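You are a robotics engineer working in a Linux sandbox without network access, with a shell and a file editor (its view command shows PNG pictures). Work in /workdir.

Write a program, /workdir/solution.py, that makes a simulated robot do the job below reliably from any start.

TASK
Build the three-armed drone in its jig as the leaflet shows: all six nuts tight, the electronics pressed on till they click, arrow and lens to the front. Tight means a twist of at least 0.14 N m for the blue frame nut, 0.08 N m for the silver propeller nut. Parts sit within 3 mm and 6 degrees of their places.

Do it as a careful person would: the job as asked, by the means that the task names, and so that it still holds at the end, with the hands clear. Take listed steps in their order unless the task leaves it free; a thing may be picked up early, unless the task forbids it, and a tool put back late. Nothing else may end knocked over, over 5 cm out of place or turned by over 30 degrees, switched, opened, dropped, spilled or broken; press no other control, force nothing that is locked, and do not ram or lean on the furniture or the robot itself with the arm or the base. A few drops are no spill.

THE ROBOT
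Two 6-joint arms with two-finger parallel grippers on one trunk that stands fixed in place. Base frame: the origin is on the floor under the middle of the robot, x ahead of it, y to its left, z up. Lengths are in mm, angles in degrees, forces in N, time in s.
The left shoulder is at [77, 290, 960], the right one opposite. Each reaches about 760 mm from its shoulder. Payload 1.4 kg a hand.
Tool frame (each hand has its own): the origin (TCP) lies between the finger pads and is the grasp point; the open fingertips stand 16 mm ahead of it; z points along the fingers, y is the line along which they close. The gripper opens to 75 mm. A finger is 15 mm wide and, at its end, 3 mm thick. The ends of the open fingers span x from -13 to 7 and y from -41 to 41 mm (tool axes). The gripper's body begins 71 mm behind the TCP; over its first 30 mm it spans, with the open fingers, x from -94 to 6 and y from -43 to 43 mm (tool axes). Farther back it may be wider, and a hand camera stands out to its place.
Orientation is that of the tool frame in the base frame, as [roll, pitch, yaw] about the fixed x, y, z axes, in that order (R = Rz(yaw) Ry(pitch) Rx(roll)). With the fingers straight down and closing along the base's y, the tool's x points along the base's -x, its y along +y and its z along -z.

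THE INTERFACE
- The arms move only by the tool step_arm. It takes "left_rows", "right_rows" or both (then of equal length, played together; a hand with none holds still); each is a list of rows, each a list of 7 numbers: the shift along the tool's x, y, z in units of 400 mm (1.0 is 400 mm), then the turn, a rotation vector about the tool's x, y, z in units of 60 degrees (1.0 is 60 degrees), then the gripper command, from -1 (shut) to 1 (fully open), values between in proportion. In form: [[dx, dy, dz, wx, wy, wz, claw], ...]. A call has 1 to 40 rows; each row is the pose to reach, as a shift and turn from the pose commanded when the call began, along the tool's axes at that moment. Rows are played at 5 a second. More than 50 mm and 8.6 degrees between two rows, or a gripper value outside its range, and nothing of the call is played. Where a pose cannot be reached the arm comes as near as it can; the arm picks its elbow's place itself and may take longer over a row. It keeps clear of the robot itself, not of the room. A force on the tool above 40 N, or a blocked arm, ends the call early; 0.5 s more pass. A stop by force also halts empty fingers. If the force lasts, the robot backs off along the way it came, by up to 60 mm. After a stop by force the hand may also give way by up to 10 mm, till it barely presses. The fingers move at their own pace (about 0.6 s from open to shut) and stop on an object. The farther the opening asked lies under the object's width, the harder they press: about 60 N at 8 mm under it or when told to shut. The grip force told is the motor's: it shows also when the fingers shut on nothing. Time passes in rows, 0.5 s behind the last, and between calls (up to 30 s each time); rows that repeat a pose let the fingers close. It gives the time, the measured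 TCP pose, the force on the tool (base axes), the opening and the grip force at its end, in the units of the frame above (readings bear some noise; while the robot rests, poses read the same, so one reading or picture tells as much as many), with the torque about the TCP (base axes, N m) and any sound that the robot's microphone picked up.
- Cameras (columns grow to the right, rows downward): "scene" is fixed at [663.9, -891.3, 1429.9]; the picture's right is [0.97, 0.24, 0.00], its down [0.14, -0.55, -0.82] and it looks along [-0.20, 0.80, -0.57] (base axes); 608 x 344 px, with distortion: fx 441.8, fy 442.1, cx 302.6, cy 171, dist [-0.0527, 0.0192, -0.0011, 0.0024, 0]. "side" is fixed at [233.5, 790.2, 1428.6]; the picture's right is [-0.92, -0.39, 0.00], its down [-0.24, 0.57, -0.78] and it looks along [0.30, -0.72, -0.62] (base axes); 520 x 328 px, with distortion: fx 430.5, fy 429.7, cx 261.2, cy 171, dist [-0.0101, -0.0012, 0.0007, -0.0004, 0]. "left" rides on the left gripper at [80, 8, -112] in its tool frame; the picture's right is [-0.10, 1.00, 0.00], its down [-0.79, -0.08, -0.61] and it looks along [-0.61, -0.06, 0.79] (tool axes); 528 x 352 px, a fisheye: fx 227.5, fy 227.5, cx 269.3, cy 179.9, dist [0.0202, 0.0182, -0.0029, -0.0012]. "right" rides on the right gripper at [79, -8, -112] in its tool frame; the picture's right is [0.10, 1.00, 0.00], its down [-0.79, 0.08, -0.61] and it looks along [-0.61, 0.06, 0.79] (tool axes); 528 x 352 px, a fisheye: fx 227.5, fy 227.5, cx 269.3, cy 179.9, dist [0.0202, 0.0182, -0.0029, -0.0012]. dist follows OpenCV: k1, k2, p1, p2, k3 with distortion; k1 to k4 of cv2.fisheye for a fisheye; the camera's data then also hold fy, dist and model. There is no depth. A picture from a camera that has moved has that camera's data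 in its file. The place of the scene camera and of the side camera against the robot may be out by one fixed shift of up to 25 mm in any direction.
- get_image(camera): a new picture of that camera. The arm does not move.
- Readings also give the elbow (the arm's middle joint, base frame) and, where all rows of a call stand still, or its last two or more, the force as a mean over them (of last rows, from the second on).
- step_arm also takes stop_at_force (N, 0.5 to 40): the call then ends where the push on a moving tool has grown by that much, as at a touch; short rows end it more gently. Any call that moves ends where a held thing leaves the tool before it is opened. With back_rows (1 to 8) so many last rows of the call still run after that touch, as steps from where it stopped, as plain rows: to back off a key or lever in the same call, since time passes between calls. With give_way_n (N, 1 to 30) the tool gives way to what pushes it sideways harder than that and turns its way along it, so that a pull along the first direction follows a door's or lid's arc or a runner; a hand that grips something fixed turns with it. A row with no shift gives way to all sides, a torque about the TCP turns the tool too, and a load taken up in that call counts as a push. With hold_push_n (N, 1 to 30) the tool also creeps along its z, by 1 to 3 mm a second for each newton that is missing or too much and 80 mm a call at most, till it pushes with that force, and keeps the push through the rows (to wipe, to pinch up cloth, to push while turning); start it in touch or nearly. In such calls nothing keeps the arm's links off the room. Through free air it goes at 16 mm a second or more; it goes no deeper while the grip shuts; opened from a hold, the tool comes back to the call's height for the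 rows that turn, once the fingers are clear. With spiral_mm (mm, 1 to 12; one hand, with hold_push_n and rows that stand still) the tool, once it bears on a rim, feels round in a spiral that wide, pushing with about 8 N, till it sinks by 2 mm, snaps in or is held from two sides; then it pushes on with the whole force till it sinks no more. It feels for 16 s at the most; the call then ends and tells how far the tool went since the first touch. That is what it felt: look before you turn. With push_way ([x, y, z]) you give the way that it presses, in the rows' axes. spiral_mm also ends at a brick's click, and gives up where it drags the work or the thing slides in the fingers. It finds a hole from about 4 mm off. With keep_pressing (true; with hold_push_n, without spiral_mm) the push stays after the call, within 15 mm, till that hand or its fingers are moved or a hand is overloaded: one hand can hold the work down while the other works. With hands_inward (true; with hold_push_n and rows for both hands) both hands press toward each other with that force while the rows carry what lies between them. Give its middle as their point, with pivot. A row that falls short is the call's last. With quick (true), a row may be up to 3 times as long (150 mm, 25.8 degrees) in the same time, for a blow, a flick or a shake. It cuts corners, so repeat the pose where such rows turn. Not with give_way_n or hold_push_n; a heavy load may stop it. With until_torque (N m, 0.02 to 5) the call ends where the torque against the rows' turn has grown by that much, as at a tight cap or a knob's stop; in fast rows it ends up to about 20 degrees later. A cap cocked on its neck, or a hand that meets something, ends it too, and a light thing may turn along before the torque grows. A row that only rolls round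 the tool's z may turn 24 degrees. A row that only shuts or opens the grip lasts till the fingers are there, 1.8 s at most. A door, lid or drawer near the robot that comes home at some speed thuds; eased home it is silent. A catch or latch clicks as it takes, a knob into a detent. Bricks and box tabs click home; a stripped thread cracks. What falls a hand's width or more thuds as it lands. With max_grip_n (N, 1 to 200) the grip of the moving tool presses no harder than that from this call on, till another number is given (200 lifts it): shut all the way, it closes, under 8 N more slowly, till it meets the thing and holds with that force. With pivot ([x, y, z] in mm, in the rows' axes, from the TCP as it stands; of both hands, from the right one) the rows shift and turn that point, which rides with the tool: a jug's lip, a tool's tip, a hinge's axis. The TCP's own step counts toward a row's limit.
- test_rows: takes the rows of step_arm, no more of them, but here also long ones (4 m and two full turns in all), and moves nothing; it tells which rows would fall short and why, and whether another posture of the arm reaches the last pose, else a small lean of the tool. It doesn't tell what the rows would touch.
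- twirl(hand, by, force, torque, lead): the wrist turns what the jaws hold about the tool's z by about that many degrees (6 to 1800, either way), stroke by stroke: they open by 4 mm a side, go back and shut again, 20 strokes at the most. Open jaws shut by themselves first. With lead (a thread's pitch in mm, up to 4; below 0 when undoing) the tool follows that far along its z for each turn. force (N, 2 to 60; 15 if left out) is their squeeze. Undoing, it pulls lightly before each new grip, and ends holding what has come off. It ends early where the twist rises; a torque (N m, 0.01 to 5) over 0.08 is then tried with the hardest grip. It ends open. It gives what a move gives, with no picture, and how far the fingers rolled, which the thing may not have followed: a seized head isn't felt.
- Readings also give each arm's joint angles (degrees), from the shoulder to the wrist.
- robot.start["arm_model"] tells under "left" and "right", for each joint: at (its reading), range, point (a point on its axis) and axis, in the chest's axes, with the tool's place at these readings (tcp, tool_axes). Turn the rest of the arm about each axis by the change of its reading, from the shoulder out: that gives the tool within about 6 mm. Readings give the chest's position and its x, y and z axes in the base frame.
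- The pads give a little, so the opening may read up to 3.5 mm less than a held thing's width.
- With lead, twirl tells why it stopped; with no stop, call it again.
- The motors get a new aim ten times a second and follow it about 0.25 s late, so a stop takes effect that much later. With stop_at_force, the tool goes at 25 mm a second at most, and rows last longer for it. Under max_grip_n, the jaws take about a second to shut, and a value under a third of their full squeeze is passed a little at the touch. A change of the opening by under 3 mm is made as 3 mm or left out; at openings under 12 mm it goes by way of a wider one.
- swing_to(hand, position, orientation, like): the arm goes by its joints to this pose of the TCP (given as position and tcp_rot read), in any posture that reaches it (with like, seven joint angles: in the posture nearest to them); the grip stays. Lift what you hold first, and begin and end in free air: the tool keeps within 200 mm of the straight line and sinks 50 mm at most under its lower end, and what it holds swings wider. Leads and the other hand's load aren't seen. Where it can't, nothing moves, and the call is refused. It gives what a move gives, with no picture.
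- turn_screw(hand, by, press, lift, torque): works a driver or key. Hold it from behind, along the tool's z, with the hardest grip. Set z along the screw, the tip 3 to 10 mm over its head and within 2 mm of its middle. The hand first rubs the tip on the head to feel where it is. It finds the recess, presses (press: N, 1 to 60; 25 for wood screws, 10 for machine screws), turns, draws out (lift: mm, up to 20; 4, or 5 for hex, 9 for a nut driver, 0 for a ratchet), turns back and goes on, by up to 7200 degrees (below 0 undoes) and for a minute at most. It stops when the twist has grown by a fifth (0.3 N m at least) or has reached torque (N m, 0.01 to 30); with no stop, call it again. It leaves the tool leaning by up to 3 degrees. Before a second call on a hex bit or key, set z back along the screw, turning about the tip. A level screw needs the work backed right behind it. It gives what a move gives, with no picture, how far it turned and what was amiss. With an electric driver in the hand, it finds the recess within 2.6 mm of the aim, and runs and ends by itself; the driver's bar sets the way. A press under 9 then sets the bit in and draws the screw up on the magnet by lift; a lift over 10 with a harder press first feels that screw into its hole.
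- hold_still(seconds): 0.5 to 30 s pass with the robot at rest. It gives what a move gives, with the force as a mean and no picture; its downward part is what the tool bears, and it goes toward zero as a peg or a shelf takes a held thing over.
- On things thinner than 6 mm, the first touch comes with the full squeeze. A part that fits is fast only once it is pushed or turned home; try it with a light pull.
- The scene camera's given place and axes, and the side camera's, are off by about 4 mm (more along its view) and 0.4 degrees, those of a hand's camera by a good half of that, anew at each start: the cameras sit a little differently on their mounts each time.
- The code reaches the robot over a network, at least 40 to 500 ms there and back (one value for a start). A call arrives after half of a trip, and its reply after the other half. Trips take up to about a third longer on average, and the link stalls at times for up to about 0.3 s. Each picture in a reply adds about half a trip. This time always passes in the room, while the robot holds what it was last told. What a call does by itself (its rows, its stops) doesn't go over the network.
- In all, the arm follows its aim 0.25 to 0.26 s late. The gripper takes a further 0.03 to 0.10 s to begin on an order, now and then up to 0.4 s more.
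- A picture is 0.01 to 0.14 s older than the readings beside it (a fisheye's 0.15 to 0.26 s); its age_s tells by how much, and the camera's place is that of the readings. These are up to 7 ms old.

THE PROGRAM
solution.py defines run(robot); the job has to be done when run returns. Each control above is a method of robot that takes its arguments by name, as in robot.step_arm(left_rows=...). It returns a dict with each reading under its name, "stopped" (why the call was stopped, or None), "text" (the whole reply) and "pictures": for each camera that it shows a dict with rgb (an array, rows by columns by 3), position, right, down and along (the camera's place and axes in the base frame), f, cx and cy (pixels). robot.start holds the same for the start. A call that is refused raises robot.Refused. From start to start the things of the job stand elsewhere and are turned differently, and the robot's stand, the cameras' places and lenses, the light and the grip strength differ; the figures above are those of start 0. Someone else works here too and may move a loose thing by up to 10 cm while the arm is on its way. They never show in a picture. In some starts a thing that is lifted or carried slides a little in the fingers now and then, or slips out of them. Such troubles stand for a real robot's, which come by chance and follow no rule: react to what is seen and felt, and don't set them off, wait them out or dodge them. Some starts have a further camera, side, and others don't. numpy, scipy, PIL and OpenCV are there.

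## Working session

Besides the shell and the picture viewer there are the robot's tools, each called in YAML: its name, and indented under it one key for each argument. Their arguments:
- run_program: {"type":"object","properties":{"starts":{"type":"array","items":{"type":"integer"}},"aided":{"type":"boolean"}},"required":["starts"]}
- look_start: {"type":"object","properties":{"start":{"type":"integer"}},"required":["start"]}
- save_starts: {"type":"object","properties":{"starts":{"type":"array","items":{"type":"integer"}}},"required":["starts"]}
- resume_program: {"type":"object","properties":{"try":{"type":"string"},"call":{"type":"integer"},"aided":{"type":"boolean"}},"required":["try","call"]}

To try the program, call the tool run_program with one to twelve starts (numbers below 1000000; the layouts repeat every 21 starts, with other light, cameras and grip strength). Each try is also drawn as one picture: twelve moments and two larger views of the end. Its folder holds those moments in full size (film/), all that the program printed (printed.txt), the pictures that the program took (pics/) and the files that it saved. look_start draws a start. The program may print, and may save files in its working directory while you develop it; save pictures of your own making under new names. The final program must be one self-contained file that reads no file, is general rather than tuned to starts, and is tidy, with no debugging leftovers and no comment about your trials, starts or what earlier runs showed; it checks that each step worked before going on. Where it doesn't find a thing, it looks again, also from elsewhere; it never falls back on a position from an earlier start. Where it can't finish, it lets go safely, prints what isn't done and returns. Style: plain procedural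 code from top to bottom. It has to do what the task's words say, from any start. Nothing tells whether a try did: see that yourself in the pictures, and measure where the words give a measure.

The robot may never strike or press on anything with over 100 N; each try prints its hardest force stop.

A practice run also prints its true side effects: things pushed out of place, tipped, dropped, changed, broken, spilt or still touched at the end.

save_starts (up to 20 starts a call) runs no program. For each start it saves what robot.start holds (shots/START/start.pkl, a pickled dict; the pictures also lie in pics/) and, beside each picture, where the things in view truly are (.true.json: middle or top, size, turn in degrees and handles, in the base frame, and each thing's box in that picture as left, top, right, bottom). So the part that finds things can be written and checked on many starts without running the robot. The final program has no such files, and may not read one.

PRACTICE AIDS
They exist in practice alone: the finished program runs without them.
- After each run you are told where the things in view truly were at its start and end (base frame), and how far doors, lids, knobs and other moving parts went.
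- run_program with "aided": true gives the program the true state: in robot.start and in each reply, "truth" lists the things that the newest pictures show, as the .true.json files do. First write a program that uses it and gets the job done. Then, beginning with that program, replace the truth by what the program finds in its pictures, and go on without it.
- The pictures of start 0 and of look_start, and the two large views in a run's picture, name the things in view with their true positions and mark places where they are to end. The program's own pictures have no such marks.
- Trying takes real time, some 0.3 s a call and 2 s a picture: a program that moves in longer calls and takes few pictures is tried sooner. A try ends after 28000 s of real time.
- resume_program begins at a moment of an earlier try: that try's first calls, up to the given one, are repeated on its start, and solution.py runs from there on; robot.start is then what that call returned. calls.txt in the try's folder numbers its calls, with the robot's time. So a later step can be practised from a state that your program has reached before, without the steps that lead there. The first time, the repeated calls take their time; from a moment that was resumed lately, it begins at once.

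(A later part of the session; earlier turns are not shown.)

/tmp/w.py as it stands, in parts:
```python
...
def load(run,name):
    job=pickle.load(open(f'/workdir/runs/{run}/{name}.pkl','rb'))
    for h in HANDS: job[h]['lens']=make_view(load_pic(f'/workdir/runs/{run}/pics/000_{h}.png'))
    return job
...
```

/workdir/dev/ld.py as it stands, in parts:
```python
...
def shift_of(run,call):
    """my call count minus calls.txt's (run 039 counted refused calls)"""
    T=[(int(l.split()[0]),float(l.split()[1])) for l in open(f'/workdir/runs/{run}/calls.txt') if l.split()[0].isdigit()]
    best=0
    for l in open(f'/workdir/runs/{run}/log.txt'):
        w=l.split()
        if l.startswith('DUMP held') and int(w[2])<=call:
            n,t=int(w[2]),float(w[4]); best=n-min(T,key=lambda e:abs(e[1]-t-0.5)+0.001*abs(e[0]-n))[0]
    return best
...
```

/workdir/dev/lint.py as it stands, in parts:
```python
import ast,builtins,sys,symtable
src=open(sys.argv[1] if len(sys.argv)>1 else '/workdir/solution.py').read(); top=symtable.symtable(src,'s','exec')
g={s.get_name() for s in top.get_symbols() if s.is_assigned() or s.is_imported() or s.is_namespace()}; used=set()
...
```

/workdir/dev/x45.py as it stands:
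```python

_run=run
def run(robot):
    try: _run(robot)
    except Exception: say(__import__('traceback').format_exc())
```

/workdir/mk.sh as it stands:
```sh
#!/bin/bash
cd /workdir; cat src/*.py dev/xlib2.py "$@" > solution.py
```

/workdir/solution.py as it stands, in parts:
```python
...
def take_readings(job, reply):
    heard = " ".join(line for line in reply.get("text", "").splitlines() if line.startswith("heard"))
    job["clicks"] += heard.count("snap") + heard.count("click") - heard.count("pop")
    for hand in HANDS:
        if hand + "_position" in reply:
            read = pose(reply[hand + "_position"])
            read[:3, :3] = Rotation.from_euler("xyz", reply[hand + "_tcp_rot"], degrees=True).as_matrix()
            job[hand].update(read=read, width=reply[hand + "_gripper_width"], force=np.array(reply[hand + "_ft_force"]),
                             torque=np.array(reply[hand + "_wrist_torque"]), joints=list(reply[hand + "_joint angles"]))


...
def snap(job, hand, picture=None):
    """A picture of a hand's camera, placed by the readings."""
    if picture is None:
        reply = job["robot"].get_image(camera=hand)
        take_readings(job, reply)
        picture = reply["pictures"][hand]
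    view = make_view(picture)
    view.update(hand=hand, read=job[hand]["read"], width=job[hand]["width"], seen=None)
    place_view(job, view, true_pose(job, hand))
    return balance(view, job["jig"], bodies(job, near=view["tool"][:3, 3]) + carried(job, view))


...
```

run_program:
  starts: [3,7,10,11,12,15,16,19,27,29,38,39]
  aided: true

```text
start 3: the program ran to its end; ended at 0 s after 0 calls; force stops 0; side effects: none; picture: runs/045_start3/film.png
truly, at the start (base frame, mm): motor arm middle [335.0, -224.0, 764.0], turned -88.0 degrees; orange propeller middle [489.0, -358.0, 745.0], turned -110.0 degrees; motor arm middle [419.0, -246.0, 764.0], turned -86.0 degrees; orange propeller middle [652.0, -270.0, 746.0], turned -66.0 degrees; motor arm middle [469.0, -222.0, 764.0], turned -90.0 degrees; orange propeller middle [391.0, -100.0, 746.0], turned -134.0 degrees; upper frame plate middle [355.0, 324.0, 766.0], turned -15.0 degrees; blue frame nut middle [411.0, 132.0, 748.0], turned -89.0 degrees; blue frame nut middle [344.0, 15.0, 748.0], turned 42.0 degrees; blue frame nut middle [341.0, 52.0, 748.0], turned -90.0 degrees; silver propeller nut middle [538.0, -106.0, 751.0], turned -80.0 degrees; silver propeller nut middle [604.0, -106.0, 751.0], turned -88.0 degrees; silver propeller nut middle [514.0, -149.0, 751.0], turned -123.0 degrees; flight controller middle [688.0, 1.0, 749.0], turned -163.0 degrees; flight battery middle [664.0, 129.0, 751.0], turned -146.0 degrees; nose camera middle [584.0, 150.0, 752.0], turned -84.0 degrees
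truly, at the end (base frame, mm): motor arm middle [335.0, -224.0, 764.0], turned -88.0 degrees; orange propeller middle [489.0, -358.0, 745.0], turned -110.0 degrees; motor arm middle [419.0, -246.0, 764.0], turned -86.0 degrees; orange propeller middle [652.0, -270.0, 746.0], turned -66.0 degrees; motor arm middle [469.0, -222.0, 764.0], turned -90.0 degrees; orange propeller middle [391.0, -100.0, 746.0], turned -134.0 degrees; upper frame plate middle [355.0, 324.0, 766.0], turned -15.0 degrees; blue frame nut middle [411.0, 132.0, 748.0], turned -89.0 degrees; blue frame nut middle [344.0, 15.0, 748.0], turned 42.0 degrees; blue frame nut middle [341.0, 52.0, 748.0], turned -90.0 degrees; silver propeller nut middle [538.0, -106.0, 751.0], turned -80.0 degrees; silver propeller nut middle [604.0, -106.0, 751.0], turned -88.0 degrees; silver propeller nut middle [514.0, -149.0, 751.0], turned -123.0 degrees; flight controller middle [688.0, 1.0, 749.0], turned -163.0 degrees; flight battery middle [664.0, 129.0, 751.0], turned -146.0 degrees; nose camera middle [584.0, 150.0, 752.0], turned -84.0 degrees

start 7: the program ran to its end; ended at 0 s after 0 calls; force stops 0; side effects: none; picture: runs/045_start7/film.png
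truly, at the start (base frame, mm): motor arm middle [347.0, -153.0, 764.0], turned -96.0 degrees; orange propeller middle [585.0, -321.0, 745.0], turned -12.0 degrees; motor arm middle [411.0, -214.0, 764.0], turned -75.0 degrees; orange propeller middle [295.0, -145.0, 745.0], turned -88.0 degrees; motor arm middle [487.0, -186.0, 764.0], turned -91.0 degrees; orange propeller middle [570.0, -207.0, 746.0], turned 70.0 degrees; upper frame plate middle [422.0, 372.0, 765.0], turned 156.0 degrees; blue frame nut middle [391.0, 168.0, 748.0], turned 124.0 degrees; blue frame nut middle [403.0, 209.0, 748.0], turned -73.0 degrees; blue frame nut middle [353.0, 14.0, 748.0], turned -61.0 degrees; silver propeller nut middle [579.0, 31.0, 751.0], turned -97.0 degrees; silver propeller nut middle [527.0, -20.0, 751.0], turned -66.0 degrees; silver propeller nut middle [642.0, -26.0, 751.0], turned -68.0 degrees; flight controller middle [332.0, -41.0, 749.0], turned 130.0 degrees; flight battery middle [606.0, 141.0, 751.0], turned 167.0 degrees; nose camera middle [547.0, -93.0, 752.0], turned 155.0 degrees
truly, at the end (base frame, mm): motor arm middle [347.0, -153.0, 764.0], turned -96.0 degrees; orange propeller middle [585.0, -321.0, 745.0], turned -12.0 degrees; motor arm middle [411.0, -214.0, 764.0], turned -75.0 degrees; orange propeller middle [295.0, -145.0, 745.0], turned -88.0 degrees; motor arm middle [487.0, -186.0, 764.0], turned -91.0 degrees; orange propeller middle [570.0, -207.0, 746.0], turned 70.0 degrees; upper frame plate middle [422.0, 372.0, 765.0], turned 156.0 degrees; blue frame nut middle [391.0, 168.0, 748.0], turned 124.0 degrees; blue frame nut middle [403.0, 209.0, 748.0], turned -73.0 degrees; blue frame nut middle [353.0, 14.0, 748.0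], turned -61.0 degrees; silver propeller nut middle [579.0, 31.0, 751.0], turned -97.0 degrees; silver propeller nut middle [527.0, -20.0, 751.0], turned -66.0 degrees; silver propeller nut middle [642.0, -26.0, 751.0], turned -68.0 degrees; flight controller middle [332.0, -41.0, 749.0], turned 130.0 degrees; flight battery middle [606.0, 141.0, 751.0], turned 167.0 degrees; nose camera middle [547.0, -93.0, 752.0], turned 155.0 degrees

start 10: the program ran to its end; ended at 0 s after 0 calls; force stops 0; side effects: none; picture: runs/045_start10/film.png
truly, at the start (base frame, mm): motor arm middle [356.0, -328.0, 764.0], turned 84.0 degrees; orange propeller middle [730.0, -347.0, 744.0], turned -129.0 degrees; motor arm middle [422.0, -325.0, 764.0], turned -92.0 degrees; orange propeller middle [394.0, -471.0, 745.0], turned -177.0 degrees; motor arm middle [568.0, -294.0, 764.0], turned -107.0 degrees; orange propeller middle [651.0, -230.0, 746.0], turned 86.0 degrees; upper frame plate middle [452.0, 164.0, 765.0], turned -175.0 degrees; blue frame nut middle [323.0, 99.0, 748.0], turned -74.0 degrees; blue frame nut middle [334.0, -17.0, 748.0], turned 67.0 degrees; blue frame nut middle [375.0, -9.0, 748.0], turned 109.0 degrees; silver propeller nut middle [530.0, -156.0, 751.0], turned -98.0 degrees; silver propeller nut middle [539.0, -192.0, 751.0], turned -58.0 degrees; silver propeller nut middle [592.0, -159.0, 751.0], turned -110.0 degrees; flight controller middle [383.0, -186.0, 749.0], turned 1.0 degrees; flight battery middle [574.0, 192.0, 751.0], turned -73.0 degrees; nose camera middle [655.0, 60.0, 752.0], turned -13.0 degrees
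truly, at the end (base frame, mm): motor arm middle [356.0, -328.0, 764.0], turned 84.0 degrees; orange propeller middle [730.0, -347.0, 744.0], turned -129.0 degrees; motor arm middle [422.0, -325.0, 764.0], turned -92.0 degrees; orange propeller middle [394.0, -471.0, 745.0], turned -177.0 degrees; motor arm middle [568.0, -294.0, 764.0], turned -107.0 degrees; orange propeller middle [651.0, -230.0, 746.0], turned 86.0 degrees; upper frame plate middle [452.0, 164.0, 765.0], turned -175.0 degrees; blue frame nut middle [323.0, 99.0, 748.0], turned -74.0 degrees; blue frame nut middle [334.0, -17.0, 748.0], turned 67.0 degrees; blue frame nut middle [375.0, -9.0, 748.0], turned 109.0 degrees; silver propeller nut middle [530.0, -156.0, 751.0], turned -98.0 degrees; silver propeller nut middle [539.0, -192.0, 751.0], turned -58.0 degrees; silver propeller nut middle [592.0, -159.0, 751.0], turned -110.0 degrees; flight controller middle [383.0, -186.0, 749.0], turned 1.0 degrees; flight battery middle [574.0, 192.0, 751.0], turned -73.0 degrees; nose camera middle [655.0, 60.0, 752.0], turned -13.0 degrees

start 11: the program ran to its end; ended at 0 s after 0 calls; force stops 0; side effects: none; picture: runs/045_start11/film.png
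truly, at the start (base frame, mm): motor arm middle [356.0, -261.0, 764.0], turned -89.0 degrees; orange propeller middle [586.0, -358.0, 746.0], turned 112.0 degrees; motor arm middle [402.0, -302.0, 764.0], turned -92.0 degrees; orange propeller middle [677.0, -212.0, 746.0], turned 34.0 degrees; motor arm middle [472.0, -255.0, 764.0], turned 99.0 degrees; orange propeller middle [675.0, -362.0, 746.0], turned -66.0 degrees; upper frame plate middle [502.0, 302.0, 764.0], turned 124.0 degrees; blue frame nut middle [332.0, 115.0, 748.0], turned -119.0 degrees; blue frame nut middle [372.0, 94.0, 748.0], turned 90.0 degrees; blue frame nut middle [428.0, 108.0, 748.0], turned -79.0 degrees; silver propeller nut middle [535.0, -146.0, 751.0], turned -105.0 degrees; silver propeller nut middle [585.0, -112.0, 751.0], turned -161.0 degrees; silver propeller nut middle [642.0, -108.0, 751.0], turned -87.0 degrees; flight controller middle [533.0, -254.0, 749.0], turned 88.0 degrees; flight battery middle [687.0, -12.0, 751.0], turned -14.0 degrees; nose camera middle [342.0, -130.0, 752.0], turned 169.0 degrees
truly, at the end (base frame, mm): motor arm middle [356.0, -261.0, 764.0], turned -89.0 degrees; orange propeller middle [586.0, -358.0, 746.0], turned 112.0 degrees; motor arm middle [402.0, -302.0, 764.0], turned -92.0 degrees; orange propeller middle [677.0, -212.0, 746.0], turned 34.0 degrees; motor arm middle [472.0, -255.0, 764.0], turned 99.0 degrees; orange propeller middle [675.0, -362.0, 746.0], turned -66.0 degrees; upper frame plate middle [502.0, 302.0, 764.0], turned 124.0 degrees; blue frame nut middle [332.0, 115.0, 748.0], turned -119.0 degrees; blue frame nut middle [372.0, 94.0, 748.0], turned 90.0 degrees; blue frame nut middle [428.0, 108.0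, 748.0], turned -79.0 degrees; silver propeller nut middle [535.0, -146.0, 751.0], turned -105.0 degrees; silver propeller nut middle [585.0, -112.0, 751.0], turned -161.0 degrees; silver propeller nut middle [642.0, -108.0, 751.0], turned -87.0 degrees; flight controller middle [533.0, -254.0, 749.0], turned 88.0 degrees; flight battery middle [687.0, -12.0, 751.0], turned -14.0 degrees; nose camera middle [342.0, -130.0, 752.0], turned 169.0 degrees

start 12: the program ran to its end; ended at 0 s after 0 calls; force stops 0; side effects: none; picture: runs/045_start12/film.png
truly, at the start (base frame, mm): motor arm middle [348.0, -227.0, 764.0], turned -104.0 degrees; orange propeller middle [339.0, -93.0, 746.0], turned 3.0 degrees; motor arm middle [412.0, -218.0, 764.0], turned -88.0 degrees; orange propeller middle [639.0, -129.0, 746.0], turned 87.0 degrees; motor arm middle [555.0, -246.0, 764.0], turned -72.0 degrees; orange propeller middle [529.0, -364.0, 744.0], turned 169.0 degrees; upper frame plate middle [427.0, 290.0, 768.0], turned -7.0 degrees; blue frame nut middle [362.0, 173.0, 748.0], turned 130.0 degrees; blue frame nut middle [414.0, 130.0, 748.0], turned -65.0 degrees; blue frame nut middle [378.0, 49.0, 748.0], turned -64.0 degrees; silver propeller nut middle [548.0, -86.0, 751.0], turned -52.0 degrees; silver propeller nut middle [613.0, -39.0, 751.0], turned -145.0 degrees; silver propeller nut middle [668.0, 52.0, 751.0], turned 150.0 degrees; flight controller middle [603.0, 193.0, 749.0], turned -69.0 degrees; flight battery middle [360.0, -28.0, 751.0], turned -20.0 degrees; nose camera middle [324.0, 248.0, 752.0], turned -51.0 degrees
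truly, at the end (base frame, mm): motor arm middle [348.0, -227.0, 764.0], turned -104.0 degrees; orange propeller middle [339.0, -93.0, 746.0], turned 3.0 degrees; motor arm middle [412.0, -218.0, 764.0], turned -88.0 degrees; orange propeller middle [639.0, -129.0, 746.0], turned 87.0 degrees; motor arm middle [555.0, -246.0, 764.0], turned -72.0 degrees; orange propeller middle [529.0, -364.0, 744.0], turned 169.0 degrees; upper frame plate middle [427.0, 290.0, 768.0], turned -7.0 degrees; blue frame nut middle [362.0, 173.0, 748.0], turned 130.0 degrees; blue frame nut middle [414.0, 130.0, 748.0], turned -65.0 degrees; blue frame nut middle [378.0, 49.0, 748.0], turned -64.0 degrees; silver propeller nut middle [548.0, -86.0, 751.0], turned -52.0 degrees; silver propeller nut middle [613.0, -39.0, 751.0], turned -145.0 degrees; silver propeller nut middle [668.0, 52.0, 751.0], turned 150.0 degrees; flight controller middle [603.0, 193.0, 749.0], turned -69.0 degrees; flight battery middle [360.0, -28.0, 751.0], turned -20.0 degrees; nose camera middle [324.0, 248.0, 752.0], turned -51.0 degrees

start 15: the program ran to its end; ended at 0 s after 0 calls; force stops 0; side effects: none; picture: runs/045_start15/film.png
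truly, at the start (base frame, mm): motor arm middle [347.0, -135.0, 764.0], turned -96.0 degrees; orange propeller middle [504.0, -389.0, 746.0], turned 156.0 degrees; motor arm middle [410.0, -220.0, 764.0], turned -77.0 degrees; orange propeller middle [722.0, -344.0, 744.0], turned -179.0 degrees; motor arm middle [543.0, -254.0, 764.0], turned -62.0 degrees; orange propeller middle [623.0, -235.0, 746.0], turned -85.0 degrees; upper frame plate middle [450.0, 288.0, 766.0], turned -84.0 degrees; blue frame nut middle [387.0, 44.0, 748.0], turned -105.0 degrees; blue frame nut middle [447.0, 168.0, 748.0], turned -109.0 degrees; blue frame nut middle [337.0, 16.0, 748.0], turned 61.0 degrees; silver propeller nut middle [551.0, -108.0, 751.0], turned -93.0 degrees; silver propeller nut middle [641.0, -150.0, 751.0], turned -135.0 degrees; silver propeller nut middle [688.0, -34.0, 751.0], turned -77.0 degrees; flight controller middle [637.0, 128.0, 749.0], turned 91.0 degrees; flight battery middle [315.0, 202.0, 751.0], turned 83.0 degrees; nose camera middle [313.0, -243.0, 752.0], turned 7.0 degrees
truly, at the end (base frame, mm): motor arm middle [347.0, -135.0, 764.0], turned -96.0 degrees; orange propeller middle [504.0, -389.0, 746.0], turned 156.0 degrees; motor arm middle [410.0, -220.0, 764.0], turned -77.0 degrees; orange propeller middle [722.0, -344.0, 744.0], turned -179.0 degrees; motor arm middle [543.0, -254.0, 764.0], turned -62.0 degrees; orange propeller middle [623.0, -235.0, 746.0], turned -85.0 degrees; upper frame plate middle [450.0, 288.0, 766.0], turned -84.0 degrees; blue frame nut middle [387.0, 44.0, 748.0], turned -105.0 degrees; blue frame nut middle [447.0, 168.0, 748.0], turned -109.0 degrees; blue frame nut middle [337.0, 16.0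, 748.0], turned 61.0 degrees; silver propeller nut middle [551.0, -108.0, 751.0], turned -93.0 degrees; silver propeller nut middle [641.0, -150.0, 751.0], turned -135.0 degrees; silver propeller nut middle [688.0, -34.0, 751.0], turned -77.0 degrees; flight controller middle [637.0, 128.0, 749.0], turned 91.0 degrees; flight battery middle [315.0, 202.0, 751.0], turned 83.0 degrees; nose camera middle [313.0, -243.0, 752.0], turned 7.0 degrees

start 16: the program ran to its end; ended at 0 s after 0 calls; force stops 0; side effects: none; picture: runs/045_start16/film.png
truly, at the start (base frame, mm): motor arm middle [360.0, -214.0, 764.0], turned -86.0 degrees; orange propeller middle [560.0, -342.0, 746.0], turned 9.0 degrees; motor arm middle [418.0, -190.0, 764.0], turned -86.0 degrees; orange propeller middle [608.0, -283.0, 746.0], turned 176.0 degrees; motor arm middle [505.0, -208.0, 764.0], turned -89.0 degrees; orange propeller middle [584.0, -199.0, 746.0], turned -124.0 degrees; upper frame plate middle [364.0, 322.0, 767.0], turned -28.0 degrees; blue frame nut middle [338.0, 179.0, 748.0], turned -106.0 degrees; blue frame nut middle [323.0, 119.0, 748.0], turned -114.0 degrees; blue frame nut middle [344.0, -34.0, 748.0], turned 138.0 degrees; silver propeller nut middle [576.0, -30.0, 751.0], turned -83.0 degrees; silver propeller nut middle [557.0, -103.0, 751.0], turned -64.0 degrees; silver propeller nut middle [681.0, 4.0, 751.0], turned -109.0 degrees; flight controller middle [554.0, 293.0, 749.0], turned 123.0 degrees; flight battery middle [698.0, 77.0, 751.0], turned -47.0 degrees; nose camera middle [304.0, -185.0, 752.0], turned -98.0 degrees
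truly, at the end (base frame, mm): motor arm middle [360.0, -214.0, 764.0], turned -86.0 degrees; orange propeller middle [560.0, -342.0, 746.0], turned 9.0 degrees; motor arm middle [418.0, -190.0, 764.0], turned -86.0 degrees; orange propeller middle [608.0, -283.0, 746.0], turned 176.0 degrees; motor arm middle [505.0, -208.0, 764.0], turned -89.0 degrees; orange propeller middle [584.0, -199.0, 746.0], turned -124.0 degrees; upper frame plate middle [364.0, 322.0, 767.0], turned -28.0 degrees; blue frame nut middle [338.0, 179.0, 748.0], turned -106.0 degrees; blue frame nut middle [323.0, 119.0, 748.0], turned -114.0 degrees; blue frame nut middle [344.0, -34.0, 748.0], turned 138.0 degrees; silver propeller nut middle [576.0, -30.0, 751.0], turned -83.0 degrees; silver propeller nut middle [557.0, -103.0, 751.0], turned -64.0 degrees; silver propeller nut middle [681.0, 4.0, 751.0], turned -109.0 degrees; flight controller middle [554.0, 293.0, 749.0], turned 123.0 degrees; flight battery middle [698.0, 77.0, 751.0], turned -47.0 degrees; nose camera middle [304.0, -185.0, 752.0], turned -98.0 degrees

start 19: the program ran to its end; ended at 0 s after 0 calls; force stops 0; side effects: none; picture: runs/045_start19/film.png
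truly, at the start (base frame, mm): motor arm middle [357.0, -261.0, 764.0], turned -97.0 degrees; orange propeller middle [417.0, -125.0, 746.0], turned -4.0 degrees; motor arm middle [417.0, -220.0, 764.0], turned -94.0 degrees; orange propeller middle [522.0, -356.0, 744.0], turned -162.0 degrees; motor arm middle [469.0, -225.0, 764.0], turned -92.0 degrees; orange propeller middle [664.0, -209.0, 746.0], turned 107.0 degrees; upper frame plate middle [477.0, 351.0, 765.0], turned -8.0 degrees; blue frame nut middle [337.0, 170.0, 748.0], turned -101.0 degrees; blue frame nut middle [418.0, 232.0, 748.0], turned -64.0 degrees; blue frame nut middle [338.0, -36.0, 748.0], turned -72.0 degrees; silver propeller nut middle [551.0, -90.0, 751.0], turned -107.0 degrees; silver propeller nut middle [682.0, 25.0, 751.0], turned -123.0 degrees; silver propeller nut middle [667.0, -53.0, 751.0], turned -125.0 degrees; flight controller middle [559.0, 134.0, 749.0], turned 87.0 degrees; flight battery middle [387.0, 172.0, 751.0], turned 90.0 degrees; nose camera middle [314.0, -91.0, 752.0], turned -177.0 degrees
truly, at the end (base frame, mm): motor arm middle [357.0, -261.0, 764.0], turned -97.0 degrees; orange propeller middle [417.0, -125.0, 746.0], turned -4.0 degrees; motor arm middle [417.0, -220.0, 764.0], turned -94.0 degrees; orange propeller middle [522.0, -356.0, 744.0], turned -162.0 degrees; motor arm middle [469.0, -225.0, 764.0], turned -92.0 degrees; orange propeller middle [664.0, -209.0, 746.0], turned 107.0 degrees; upper frame plate middle [477.0, 351.0, 765.0], turned -8.0 degrees; blue frame nut middle [337.0, 170.0, 748.0], turned -101.0 degrees; blue frame nut middle [418.0, 232.0, 748.0], turned -64.0 degrees; blue frame nut middle [338.0, -36.0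, 748.0], turned -72.0 degrees; silver propeller nut middle [551.0, -90.0, 751.0], turned -107.0 degrees; silver propeller nut middle [682.0, 25.0, 751.0], turned -123.0 degrees; silver propeller nut middle [667.0, -53.0, 751.0], turned -125.0 degrees; flight controller middle [559.0, 134.0, 749.0], turned 87.0 degrees; flight battery middle [387.0, 172.0, 751.0], turned 90.0 degrees; nose camera middle [314.0, -91.0, 752.0], turned -177.0 degrees

start 27: the program ran to its end; ended at 0 s after 0 calls; force stops 0; side effects: none; picture: runs/045_start27/film.png
truly, at the start (base frame, mm): motor arm middle [341.0, -222.0, 764.0], turned -93.0 degrees; orange propeller middle [525.0, -308.0, 746.0], turned 94.0 degrees; motor arm middle [420.0, -147.0, 764.0], turned -90.0 degrees; orange propeller middle [712.0, -122.0, 744.0], turned -86.0 degrees; motor arm middle [464.0, -212.0, 764.0], turned -91.0 degrees; orange propeller middle [704.0, 54.0, 744.0], turned 125.0 degrees; upper frame plate middle [423.0, 366.0, 761.0], turned -176.0 degrees; blue frame nut middle [419.0, 111.0, 748.0], turned -88.0 degrees; blue frame nut middle [352.0, 124.0, 748.0], turned 79.0 degrees; blue frame nut middle [385.0, 74.0, 748.0], turned -15.0 degrees; silver propeller nut middle [524.0, -69.0, 751.0], turned -155.0 degrees; silver propeller nut middle [591.0, -123.0, 751.0], turned 15.0 degrees; silver propeller nut middle [622.0, -88.0, 751.0], turned -82.0 degrees; flight controller middle [569.0, 318.0, 749.0], turned 132.0 degrees; flight battery middle [574.0, 255.0, 751.0], turned -173.0 degrees; nose camera middle [547.0, 125.0, 752.0], turned 35.0 degrees
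truly, at the end (base frame, mm): motor arm middle [341.0, -222.0, 764.0], turned -93.0 degrees; orange propeller middle [525.0, -308.0, 746.0], turned 94.0 degrees; motor arm middle [420.0, -147.0, 764.0], turned -90.0 degrees; orange propeller middle [712.0, -122.0, 744.0], turned -86.0 degrees; motor arm middle [464.0, -212.0, 764.0], turned -91.0 degrees; orange propeller middle [704.0, 54.0, 744.0], turned 125.0 degrees; upper frame plate middle [423.0, 366.0, 761.0], turned -176.0 degrees; blue frame nut middle [419.0, 111.0, 748.0], turned -88.0 degrees; blue frame nut middle [352.0, 124.0, 748.0], turned 79.0 degrees; blue frame nut middle [385.0, 74.0, 748.0], turned -15.0 degrees; silver propeller nut middle [524.0, -69.0, 751.0], turned -155.0 degrees; silver propeller nut middle [591.0, -123.0, 751.0], turned 15.0 degrees; silver propeller nut middle [622.0, -88.0, 751.0], turned -82.0 degrees; flight controller middle [569.0, 318.0, 749.0], turned 132.0 degrees; flight battery middle [574.0, 255.0, 751.0], turned -173.0 degrees; nose camera middle [547.0, 125.0, 752.0], turned 35.0 degrees

start 29: the program ran to its end; ended at 0 s after 0 calls; force stops 0; side effects: none; picture: runs/045_start29/film.png
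truly, at the start (base frame, mm): motor arm middle [491.0, -201.0, 764.0], turned -38.0 degrees; orange propeller middle [674.0, -184.0, 744.0], turned 84.0 degrees; motor arm middle [557.0, -175.0, 764.0], turned -46.0 degrees; orange propeller middle [698.0, 42.0, 746.0], turned -53.0 degrees; motor arm middle [579.0, -98.0, 764.0], turned -54.0 degrees; orange propeller middle [391.0, -86.0, 746.0], turned 90.0 degrees; upper frame plate middle [264.0, 424.0, 760.0], turned -49.0 degrees; blue frame nut middle [181.0, 111.0, 748.0], turned -44.0 degrees; blue frame nut middle [303.0, 3.0, 748.0], turned -65.0 degrees; blue frame nut middle [261.0, -23.0, 748.0], turned -13.0 degrees; silver propeller nut middle [523.0, 26.0, 751.0], turned -44.0 degrees; silver propeller nut middle [579.0, -7.0, 751.0], turned -42.0 degrees; silver propeller nut middle [595.0, 135.0, 751.0], turned -77.0 degrees; flight controller middle [431.0, 196.0, 749.0], turned -128.0 degrees; flight battery middle [397.0, 269.0, 751.0], turned 0.0 degrees; nose camera middle [252.0, 126.0, 752.0], turned -87.0 degrees
truly, at the end (base frame, mm): motor arm middle [491.0, -201.0, 764.0], turned -38.0 degrees; orange propeller middle [674.0, -184.0, 744.0], turned 84.0 degrees; motor arm middle [557.0, -175.0, 764.0], turned -46.0 degrees; orange propeller middle [698.0, 42.0, 746.0], turned -53.0 degrees; motor arm middle [579.0, -98.0, 764.0], turned -54.0 degrees; orange propeller middle [391.0, -86.0, 746.0], turned 90.0 degrees; upper frame plate middle [264.0, 424.0, 760.0], turned -49.0 degrees; blue frame nut middle [181.0, 111.0, 748.0], turned -44.0 degrees; blue frame nut middle [303.0, 3.0, 748.0], turned -65.0 degrees; blue frame nut middle [261.0, -23.0, 748.0], turned -13.0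 degrees; silver propeller nut middle [523.0, 26.0, 751.0], turned -44.0 degrees; silver propeller nut middle [579.0, -7.0, 751.0], turned -42.0 degrees; silver propeller nut middle [595.0, 135.0, 751.0], turned -77.0 degrees; flight controller middle [431.0, 196.0, 749.0], turned -128.0 degrees; flight battery middle [397.0, 269.0, 751.0], turned 0.0 degrees; nose camera middle [252.0, 126.0, 752.0], turned -87.0 degrees

start 38: the program ran to its end; ended at 0 s after 0 calls; force stops 0; side effects: none; picture: runs/045_start38/film.png
truly, at the start (base frame, mm): motor arm middle [375.0, -192.0, 764.0], turned -97.0 degrees; orange propeller middle [736.0, -125.0, 746.0], turned 179.0 degrees; motor arm middle [444.0, -150.0, 764.0], turned -85.0 degrees; orange propeller middle [619.0, -250.0, 746.0], turned -121.0 degrees; motor arm middle [541.0, -218.0, 764.0], turned -96.0 degrees; orange propeller middle [747.0, -12.0, 746.0], turned 68.0 degrees; upper frame plate middle [498.0, 390.0, 765.0], turned 133.0 degrees; blue frame nut middle [386.0, 240.0, 748.0], turned -110.0 degrees; blue frame nut middle [475.0, 182.0, 748.0], turned -77.0 degrees; blue frame nut middle [457.0, 227.0, 748.0], turned -169.0 degrees; silver propeller nut middle [587.0, -17.0, 751.0], turned -65.0 degrees; silver propeller nut middle [511.0, -89.0, 751.0], turned -83.0 degrees; silver propeller nut middle [644.0, 9.0, 751.0], turned -55.0 degrees; flight controller middle [594.0, -86.0, 749.0], turned -170.0 degrees; flight battery middle [646.0, 290.0, 751.0], turned -120.0 degrees; nose camera middle [384.0, 74.0, 752.0], turned 117.0 degrees
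truly, at the end (base frame, mm): motor arm middle [375.0, -192.0, 764.0], turned -97.0 degrees; orange propeller middle [736.0, -125.0, 746.0], turned 179.0 degrees; motor arm middle [444.0, -150.0, 764.0], turned -85.0 degrees; orange propeller middle [619.0, -250.0, 746.0], turned -121.0 degrees; motor arm middle [541.0, -218.0, 764.0], turned -96.0 degrees; orange propeller middle [747.0, -12.0, 746.0], turned 68.0 degrees; upper frame plate middle [498.0, 390.0, 765.0], turned 133.0 degrees; blue frame nut middle [386.0, 240.0, 748.0], turned -110.0 degrees; blue frame nut middle [475.0, 182.0, 748.0], turned -77.0 degrees; blue frame nut middle [457.0, 227.0, 748.0], turned -169.0 degrees; silver propeller nut middle [587.0, -17.0, 751.0], turned -65.0 degrees; silver propeller nut middle [511.0, -89.0, 751.0], turned -83.0 degrees; silver propeller nut middle [644.0, 9.0, 751.0], turned -55.0 degrees; flight controller middle [594.0, -86.0, 749.0], turned -170.0 degrees; flight battery middle [646.0, 290.0, 751.0], turned -120.0 degrees; nose camera middle [384.0, 74.0, 752.0], turned 117.0 degrees

start 39: the program ran to its end; ended at 0 s after 0 calls; force stops 0; side effects: none; picture: runs/045_start39/film.png
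truly, at the start (base frame, mm): motor arm middle [461.0, 86.0, 764.0], turned -32.0 degrees; orange propeller middle [659.0, 272.0, 746.0], turned -41.0 degrees; motor arm middle [557.0, 104.0, 764.0], turned -46.0 degrees; orange propeller middle [802.0, 248.0, 746.0], turned 152.0 degrees; motor arm middle [629.0, 195.0, 764.0], turned -18.0 degrees; orange propeller middle [705.0, 93.0, 746.0], turned -143.0 degrees; upper frame plate middle [122.0, 518.0, 760.0], turned 151.0 degrees; blue frame nut middle [246.0, 357.0, 748.0], turned -16.0 degrees; blue frame nut middle [331.0, 184.0, 748.0], turned -59.0 degrees; blue frame nut middle [266.0, 279.0, 748.0], turned -71.0 degrees; silver propeller nut middle [473.0, 435.0, 751.0], turned -40.0 degrees; silver propeller nut middle [551.0, 366.0, 751.0], turned -48.0 degrees; silver propeller nut middle [565.0, 451.0, 751.0], turned -25.0 degrees; flight controller middle [295.0, 337.0, 749.0], turned 148.0 degrees; flight battery middle [340.0, 524.0, 751.0], turned 53.0 degrees; nose camera middle [353.0, 232.0, 752.0], turned 73.0 degrees
truly, at the end (base frame, mm): motor arm middle [461.0, 86.0, 764.0], turned -32.0 degrees; orange propeller middle [659.0, 272.0, 746.0], turned -41.0 degrees; motor arm middle [557.0, 104.0, 764.0], turned -46.0 degrees; orange propeller middle [802.0, 248.0, 746.0], turned 152.0 degrees; motor arm middle [629.0, 195.0, 764.0], turned -18.0 degrees; orange propeller middle [705.0, 93.0, 746.0], turned -143.0 degrees; upper frame plate middle [122.0, 518.0, 760.0], turned 151.0 degrees; blue frame nut middle [246.0, 357.0, 748.0], turned -16.0 degrees; blue frame nut middle [331.0, 184.0, 748.0], turned -59.0 degrees; blue frame nut middle [266.0, 279.0, 748.0], turned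 -71.0 degrees; silver propeller nut middle [473.0, 435.0, 751.0], turned -40.0 degrees; silver propeller nut middle [551.0, 366.0, 751.0], turned -48.0 degrees; silver propeller nut middle [565.0, 451.0, 751.0], turned -25.0 degrees; flight controller middle [295.0, 337.0, 749.0], turned 148.0 degrees; flight battery middle [340.0, 524.0, 751.0], turned 53.0 degrees; nose camera middle [353.0, 232.0, 752.0], turned 73.0 degrees
```

```bash
cd /workdir && cat runs/045_start3/log.txt | tail -12; sed -n 1,12p src/j_survey.py
```

```text
       ~~~~~^^^^^^^^^^^^^^^^^^^^^^^^^^
  File "solution.py", line 1347, in route
    start, part, heights = wish(job, hand), job[hand]["held"], height_map(job)
                                                               ~~~~~~~~~~^^^^^
  File "solution.py", line 1323, in height_map
    heights, points = np.full((300, 400), MAT_TOP, np.float32), obstacles(job, *left_out)
                                                                ~~~~~~~~~^^^^^^^^^^^^^^^^
  File "solution.py", line 1052, in obstacles
    return np.concatenate([carry(at, skin(form)) for form, at in bodies(job, *left_out) + job["to_come"]])
           ~~~~~~~~~~~~~~^^^^^^^^^^^^^^^^^^^^^^^^^^^^^^^^^^^^^^^^^^^^^^^^^^^^^^^^^^^^^^^^^^^^^^^^^^^^^^^^^
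ValueError: need at least one array to concatenate


# ---------------------------------------------------------------- looking round

def begin(robot):
    """The job's record: the hands, the model of their errors, and the parts found so far."""
    job = dict(robot=robot, troubles=(Setback, robot.Refused), clicks=0, jig=None, parts=[], lost=[], to_come=[], model=np.r_[0, 0, 0, ERRORS, ERRORS],
               doubt=np.diag(np.r_[30, 30, 8, ERRORS_SPREAD, ERRORS_SPREAD] ** 2), left={}, right={})
    take_readings(job, robot.start)
    for hand in HANDS:
        picture = robot.start["pictures"][hand]
        job[hand].update(aim=job[hand]["read"], opening=75.0, held=None, mount=find_mount(job, hand, picture), lens=make_view(picture))
        level = tool_at(SHOULDER[hand] + [390, 0, -110])
```

```bash
cd /workdir && sed -i 's/return np.concatenate(\[carry(at, skin(form)) for form, at in bodies/return np.concatenate([np.zeros((0, 3))] + [carry(at, skin(form)) for form, at in bodies/' src/h_planning.py && ./mk.sh && cat > dev/smoke.py <<'EOF'
# replays the pictures of a run through solution.py (no physics): catches crashes in the opening steps
import sys,os,glob,re,json,pickle,cv2,numpy as np,traceback
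from scipy.spatial.transform import Rotation as R
run,s,N=sys.argv[1],int(sys.argv[1].split('start')[1]),int(sys.argv[2])
os.makedirs('/tmp/smoke',exist_ok=True); os.chdir('/tmp/smoke')
G={}; exec(compile(open('/workdir/solution.py').read(),'solution.py','exec'),G)
st=pickle.load(open(f'/workdir/shots/{s}/start.pkl','rb'))
def P(p,r): a=np.eye(4); a[:3,3]=p; a[:3,:3]=R.from_euler('xyz',r,degrees=True).as_matrix(); return a
pics=sorted(glob.glob(f'/workdir/runs/{run}/pics/*.png'),key=lambda p:int(re.match(r'\d+',p.split('/')[-1]).group()))
n=sum('get_image' in l for l in open(f'/workdir/runs/{run}/calls.txt')); pics=pics[len(pics)-n:]
class Done(BaseException): pass
class Bot:
    start=st
    class Refused(Exception): pass
    def __init__(b):
        b.aim={h:P(st[h+'_position'],st[h+'_tcp_rot']) for h in('left','right')}; b.read=dict(b.aim); b.w={'left':75,'right':75}; b.k=0; b.n=0
        b.nom={h:np.linalg.inv(b.aim[h])@G['make_view'](st['pictures'][h])['at'] for h in b.aim}
    def reply(b):
        b.n+=1
        if b.n>N: raise Done
        r=dict(text='',stopped=None,t=b.n)
        for h in b.aim: r.update({h+'_position':b.read[h][:3,3],h+'_tcp_rot':R.from_matrix(b.read[h][:3,:3]).as_euler('xyz',degrees=True),h+'_gripper_width':b.w[h],h+'_ft_force':[0,0,0],h+'_wrist_torque':[0,0,0],h+'_joint angles':[0]*7})
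        return r
    def step_arm(b,left_rows=None,right_rows=None,**k):
        h='left' if left_rows else 'right'; r=np.array((left_rows or right_rows)[-1])
        b.read[h]=b.aim[h]=b.aim[h]@G['pose'](r[:3]*400,r[3:6]*60); b.w[h]=max((r[6]+1)*37.5,15); return b.reply()
    def swing_to(b,hand,position,orientation,like): b.read[hand]=b.aim[hand]=P(position,orientation); return b.reply()
    def get_image(b,camera):
        f=pics[b.k]; b.k+=1; p=json.load(open(f[:-4]+'.json')); p['rgb']=cv2.imread(f)[:,:,::-1].copy()
        if camera in f: b.read[camera]=G['make_view'](p)['at']@np.linalg.inv(b.nom[camera])
        return dict(b.reply(),pictures={camera:p})
try: G['run'](Bot())
except Done: print('smoke ok')
EOF
python dev/smoke.py 039_start0 130; grep -c found /tmp/smoke/log.txt; grep "PLAN\|SETB" /tmp/smoke/log.txt | head -5
```

```text
smoke ok
22
PLAN propeller nut right 2.2 False (0, 0, 20, 5.5) [414.73  99.41]
PLAN arm right 3.28 False (1, 180, 0, 7.5) [381.39 -66.36]
PLAN arm left 3.78 True (1, 180, 0, 7.5) [475.98  68.43]
PLAN arm right 4.2 True (1, 180, 10, 7.5) [476.58 -19.34]
```

```bash
cd /workdir && ./mk.sh dev/x45.py; rm -rf bak/src_045 bak/src_046; cp -r src bak/src_046
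```

```text
(no output)
```

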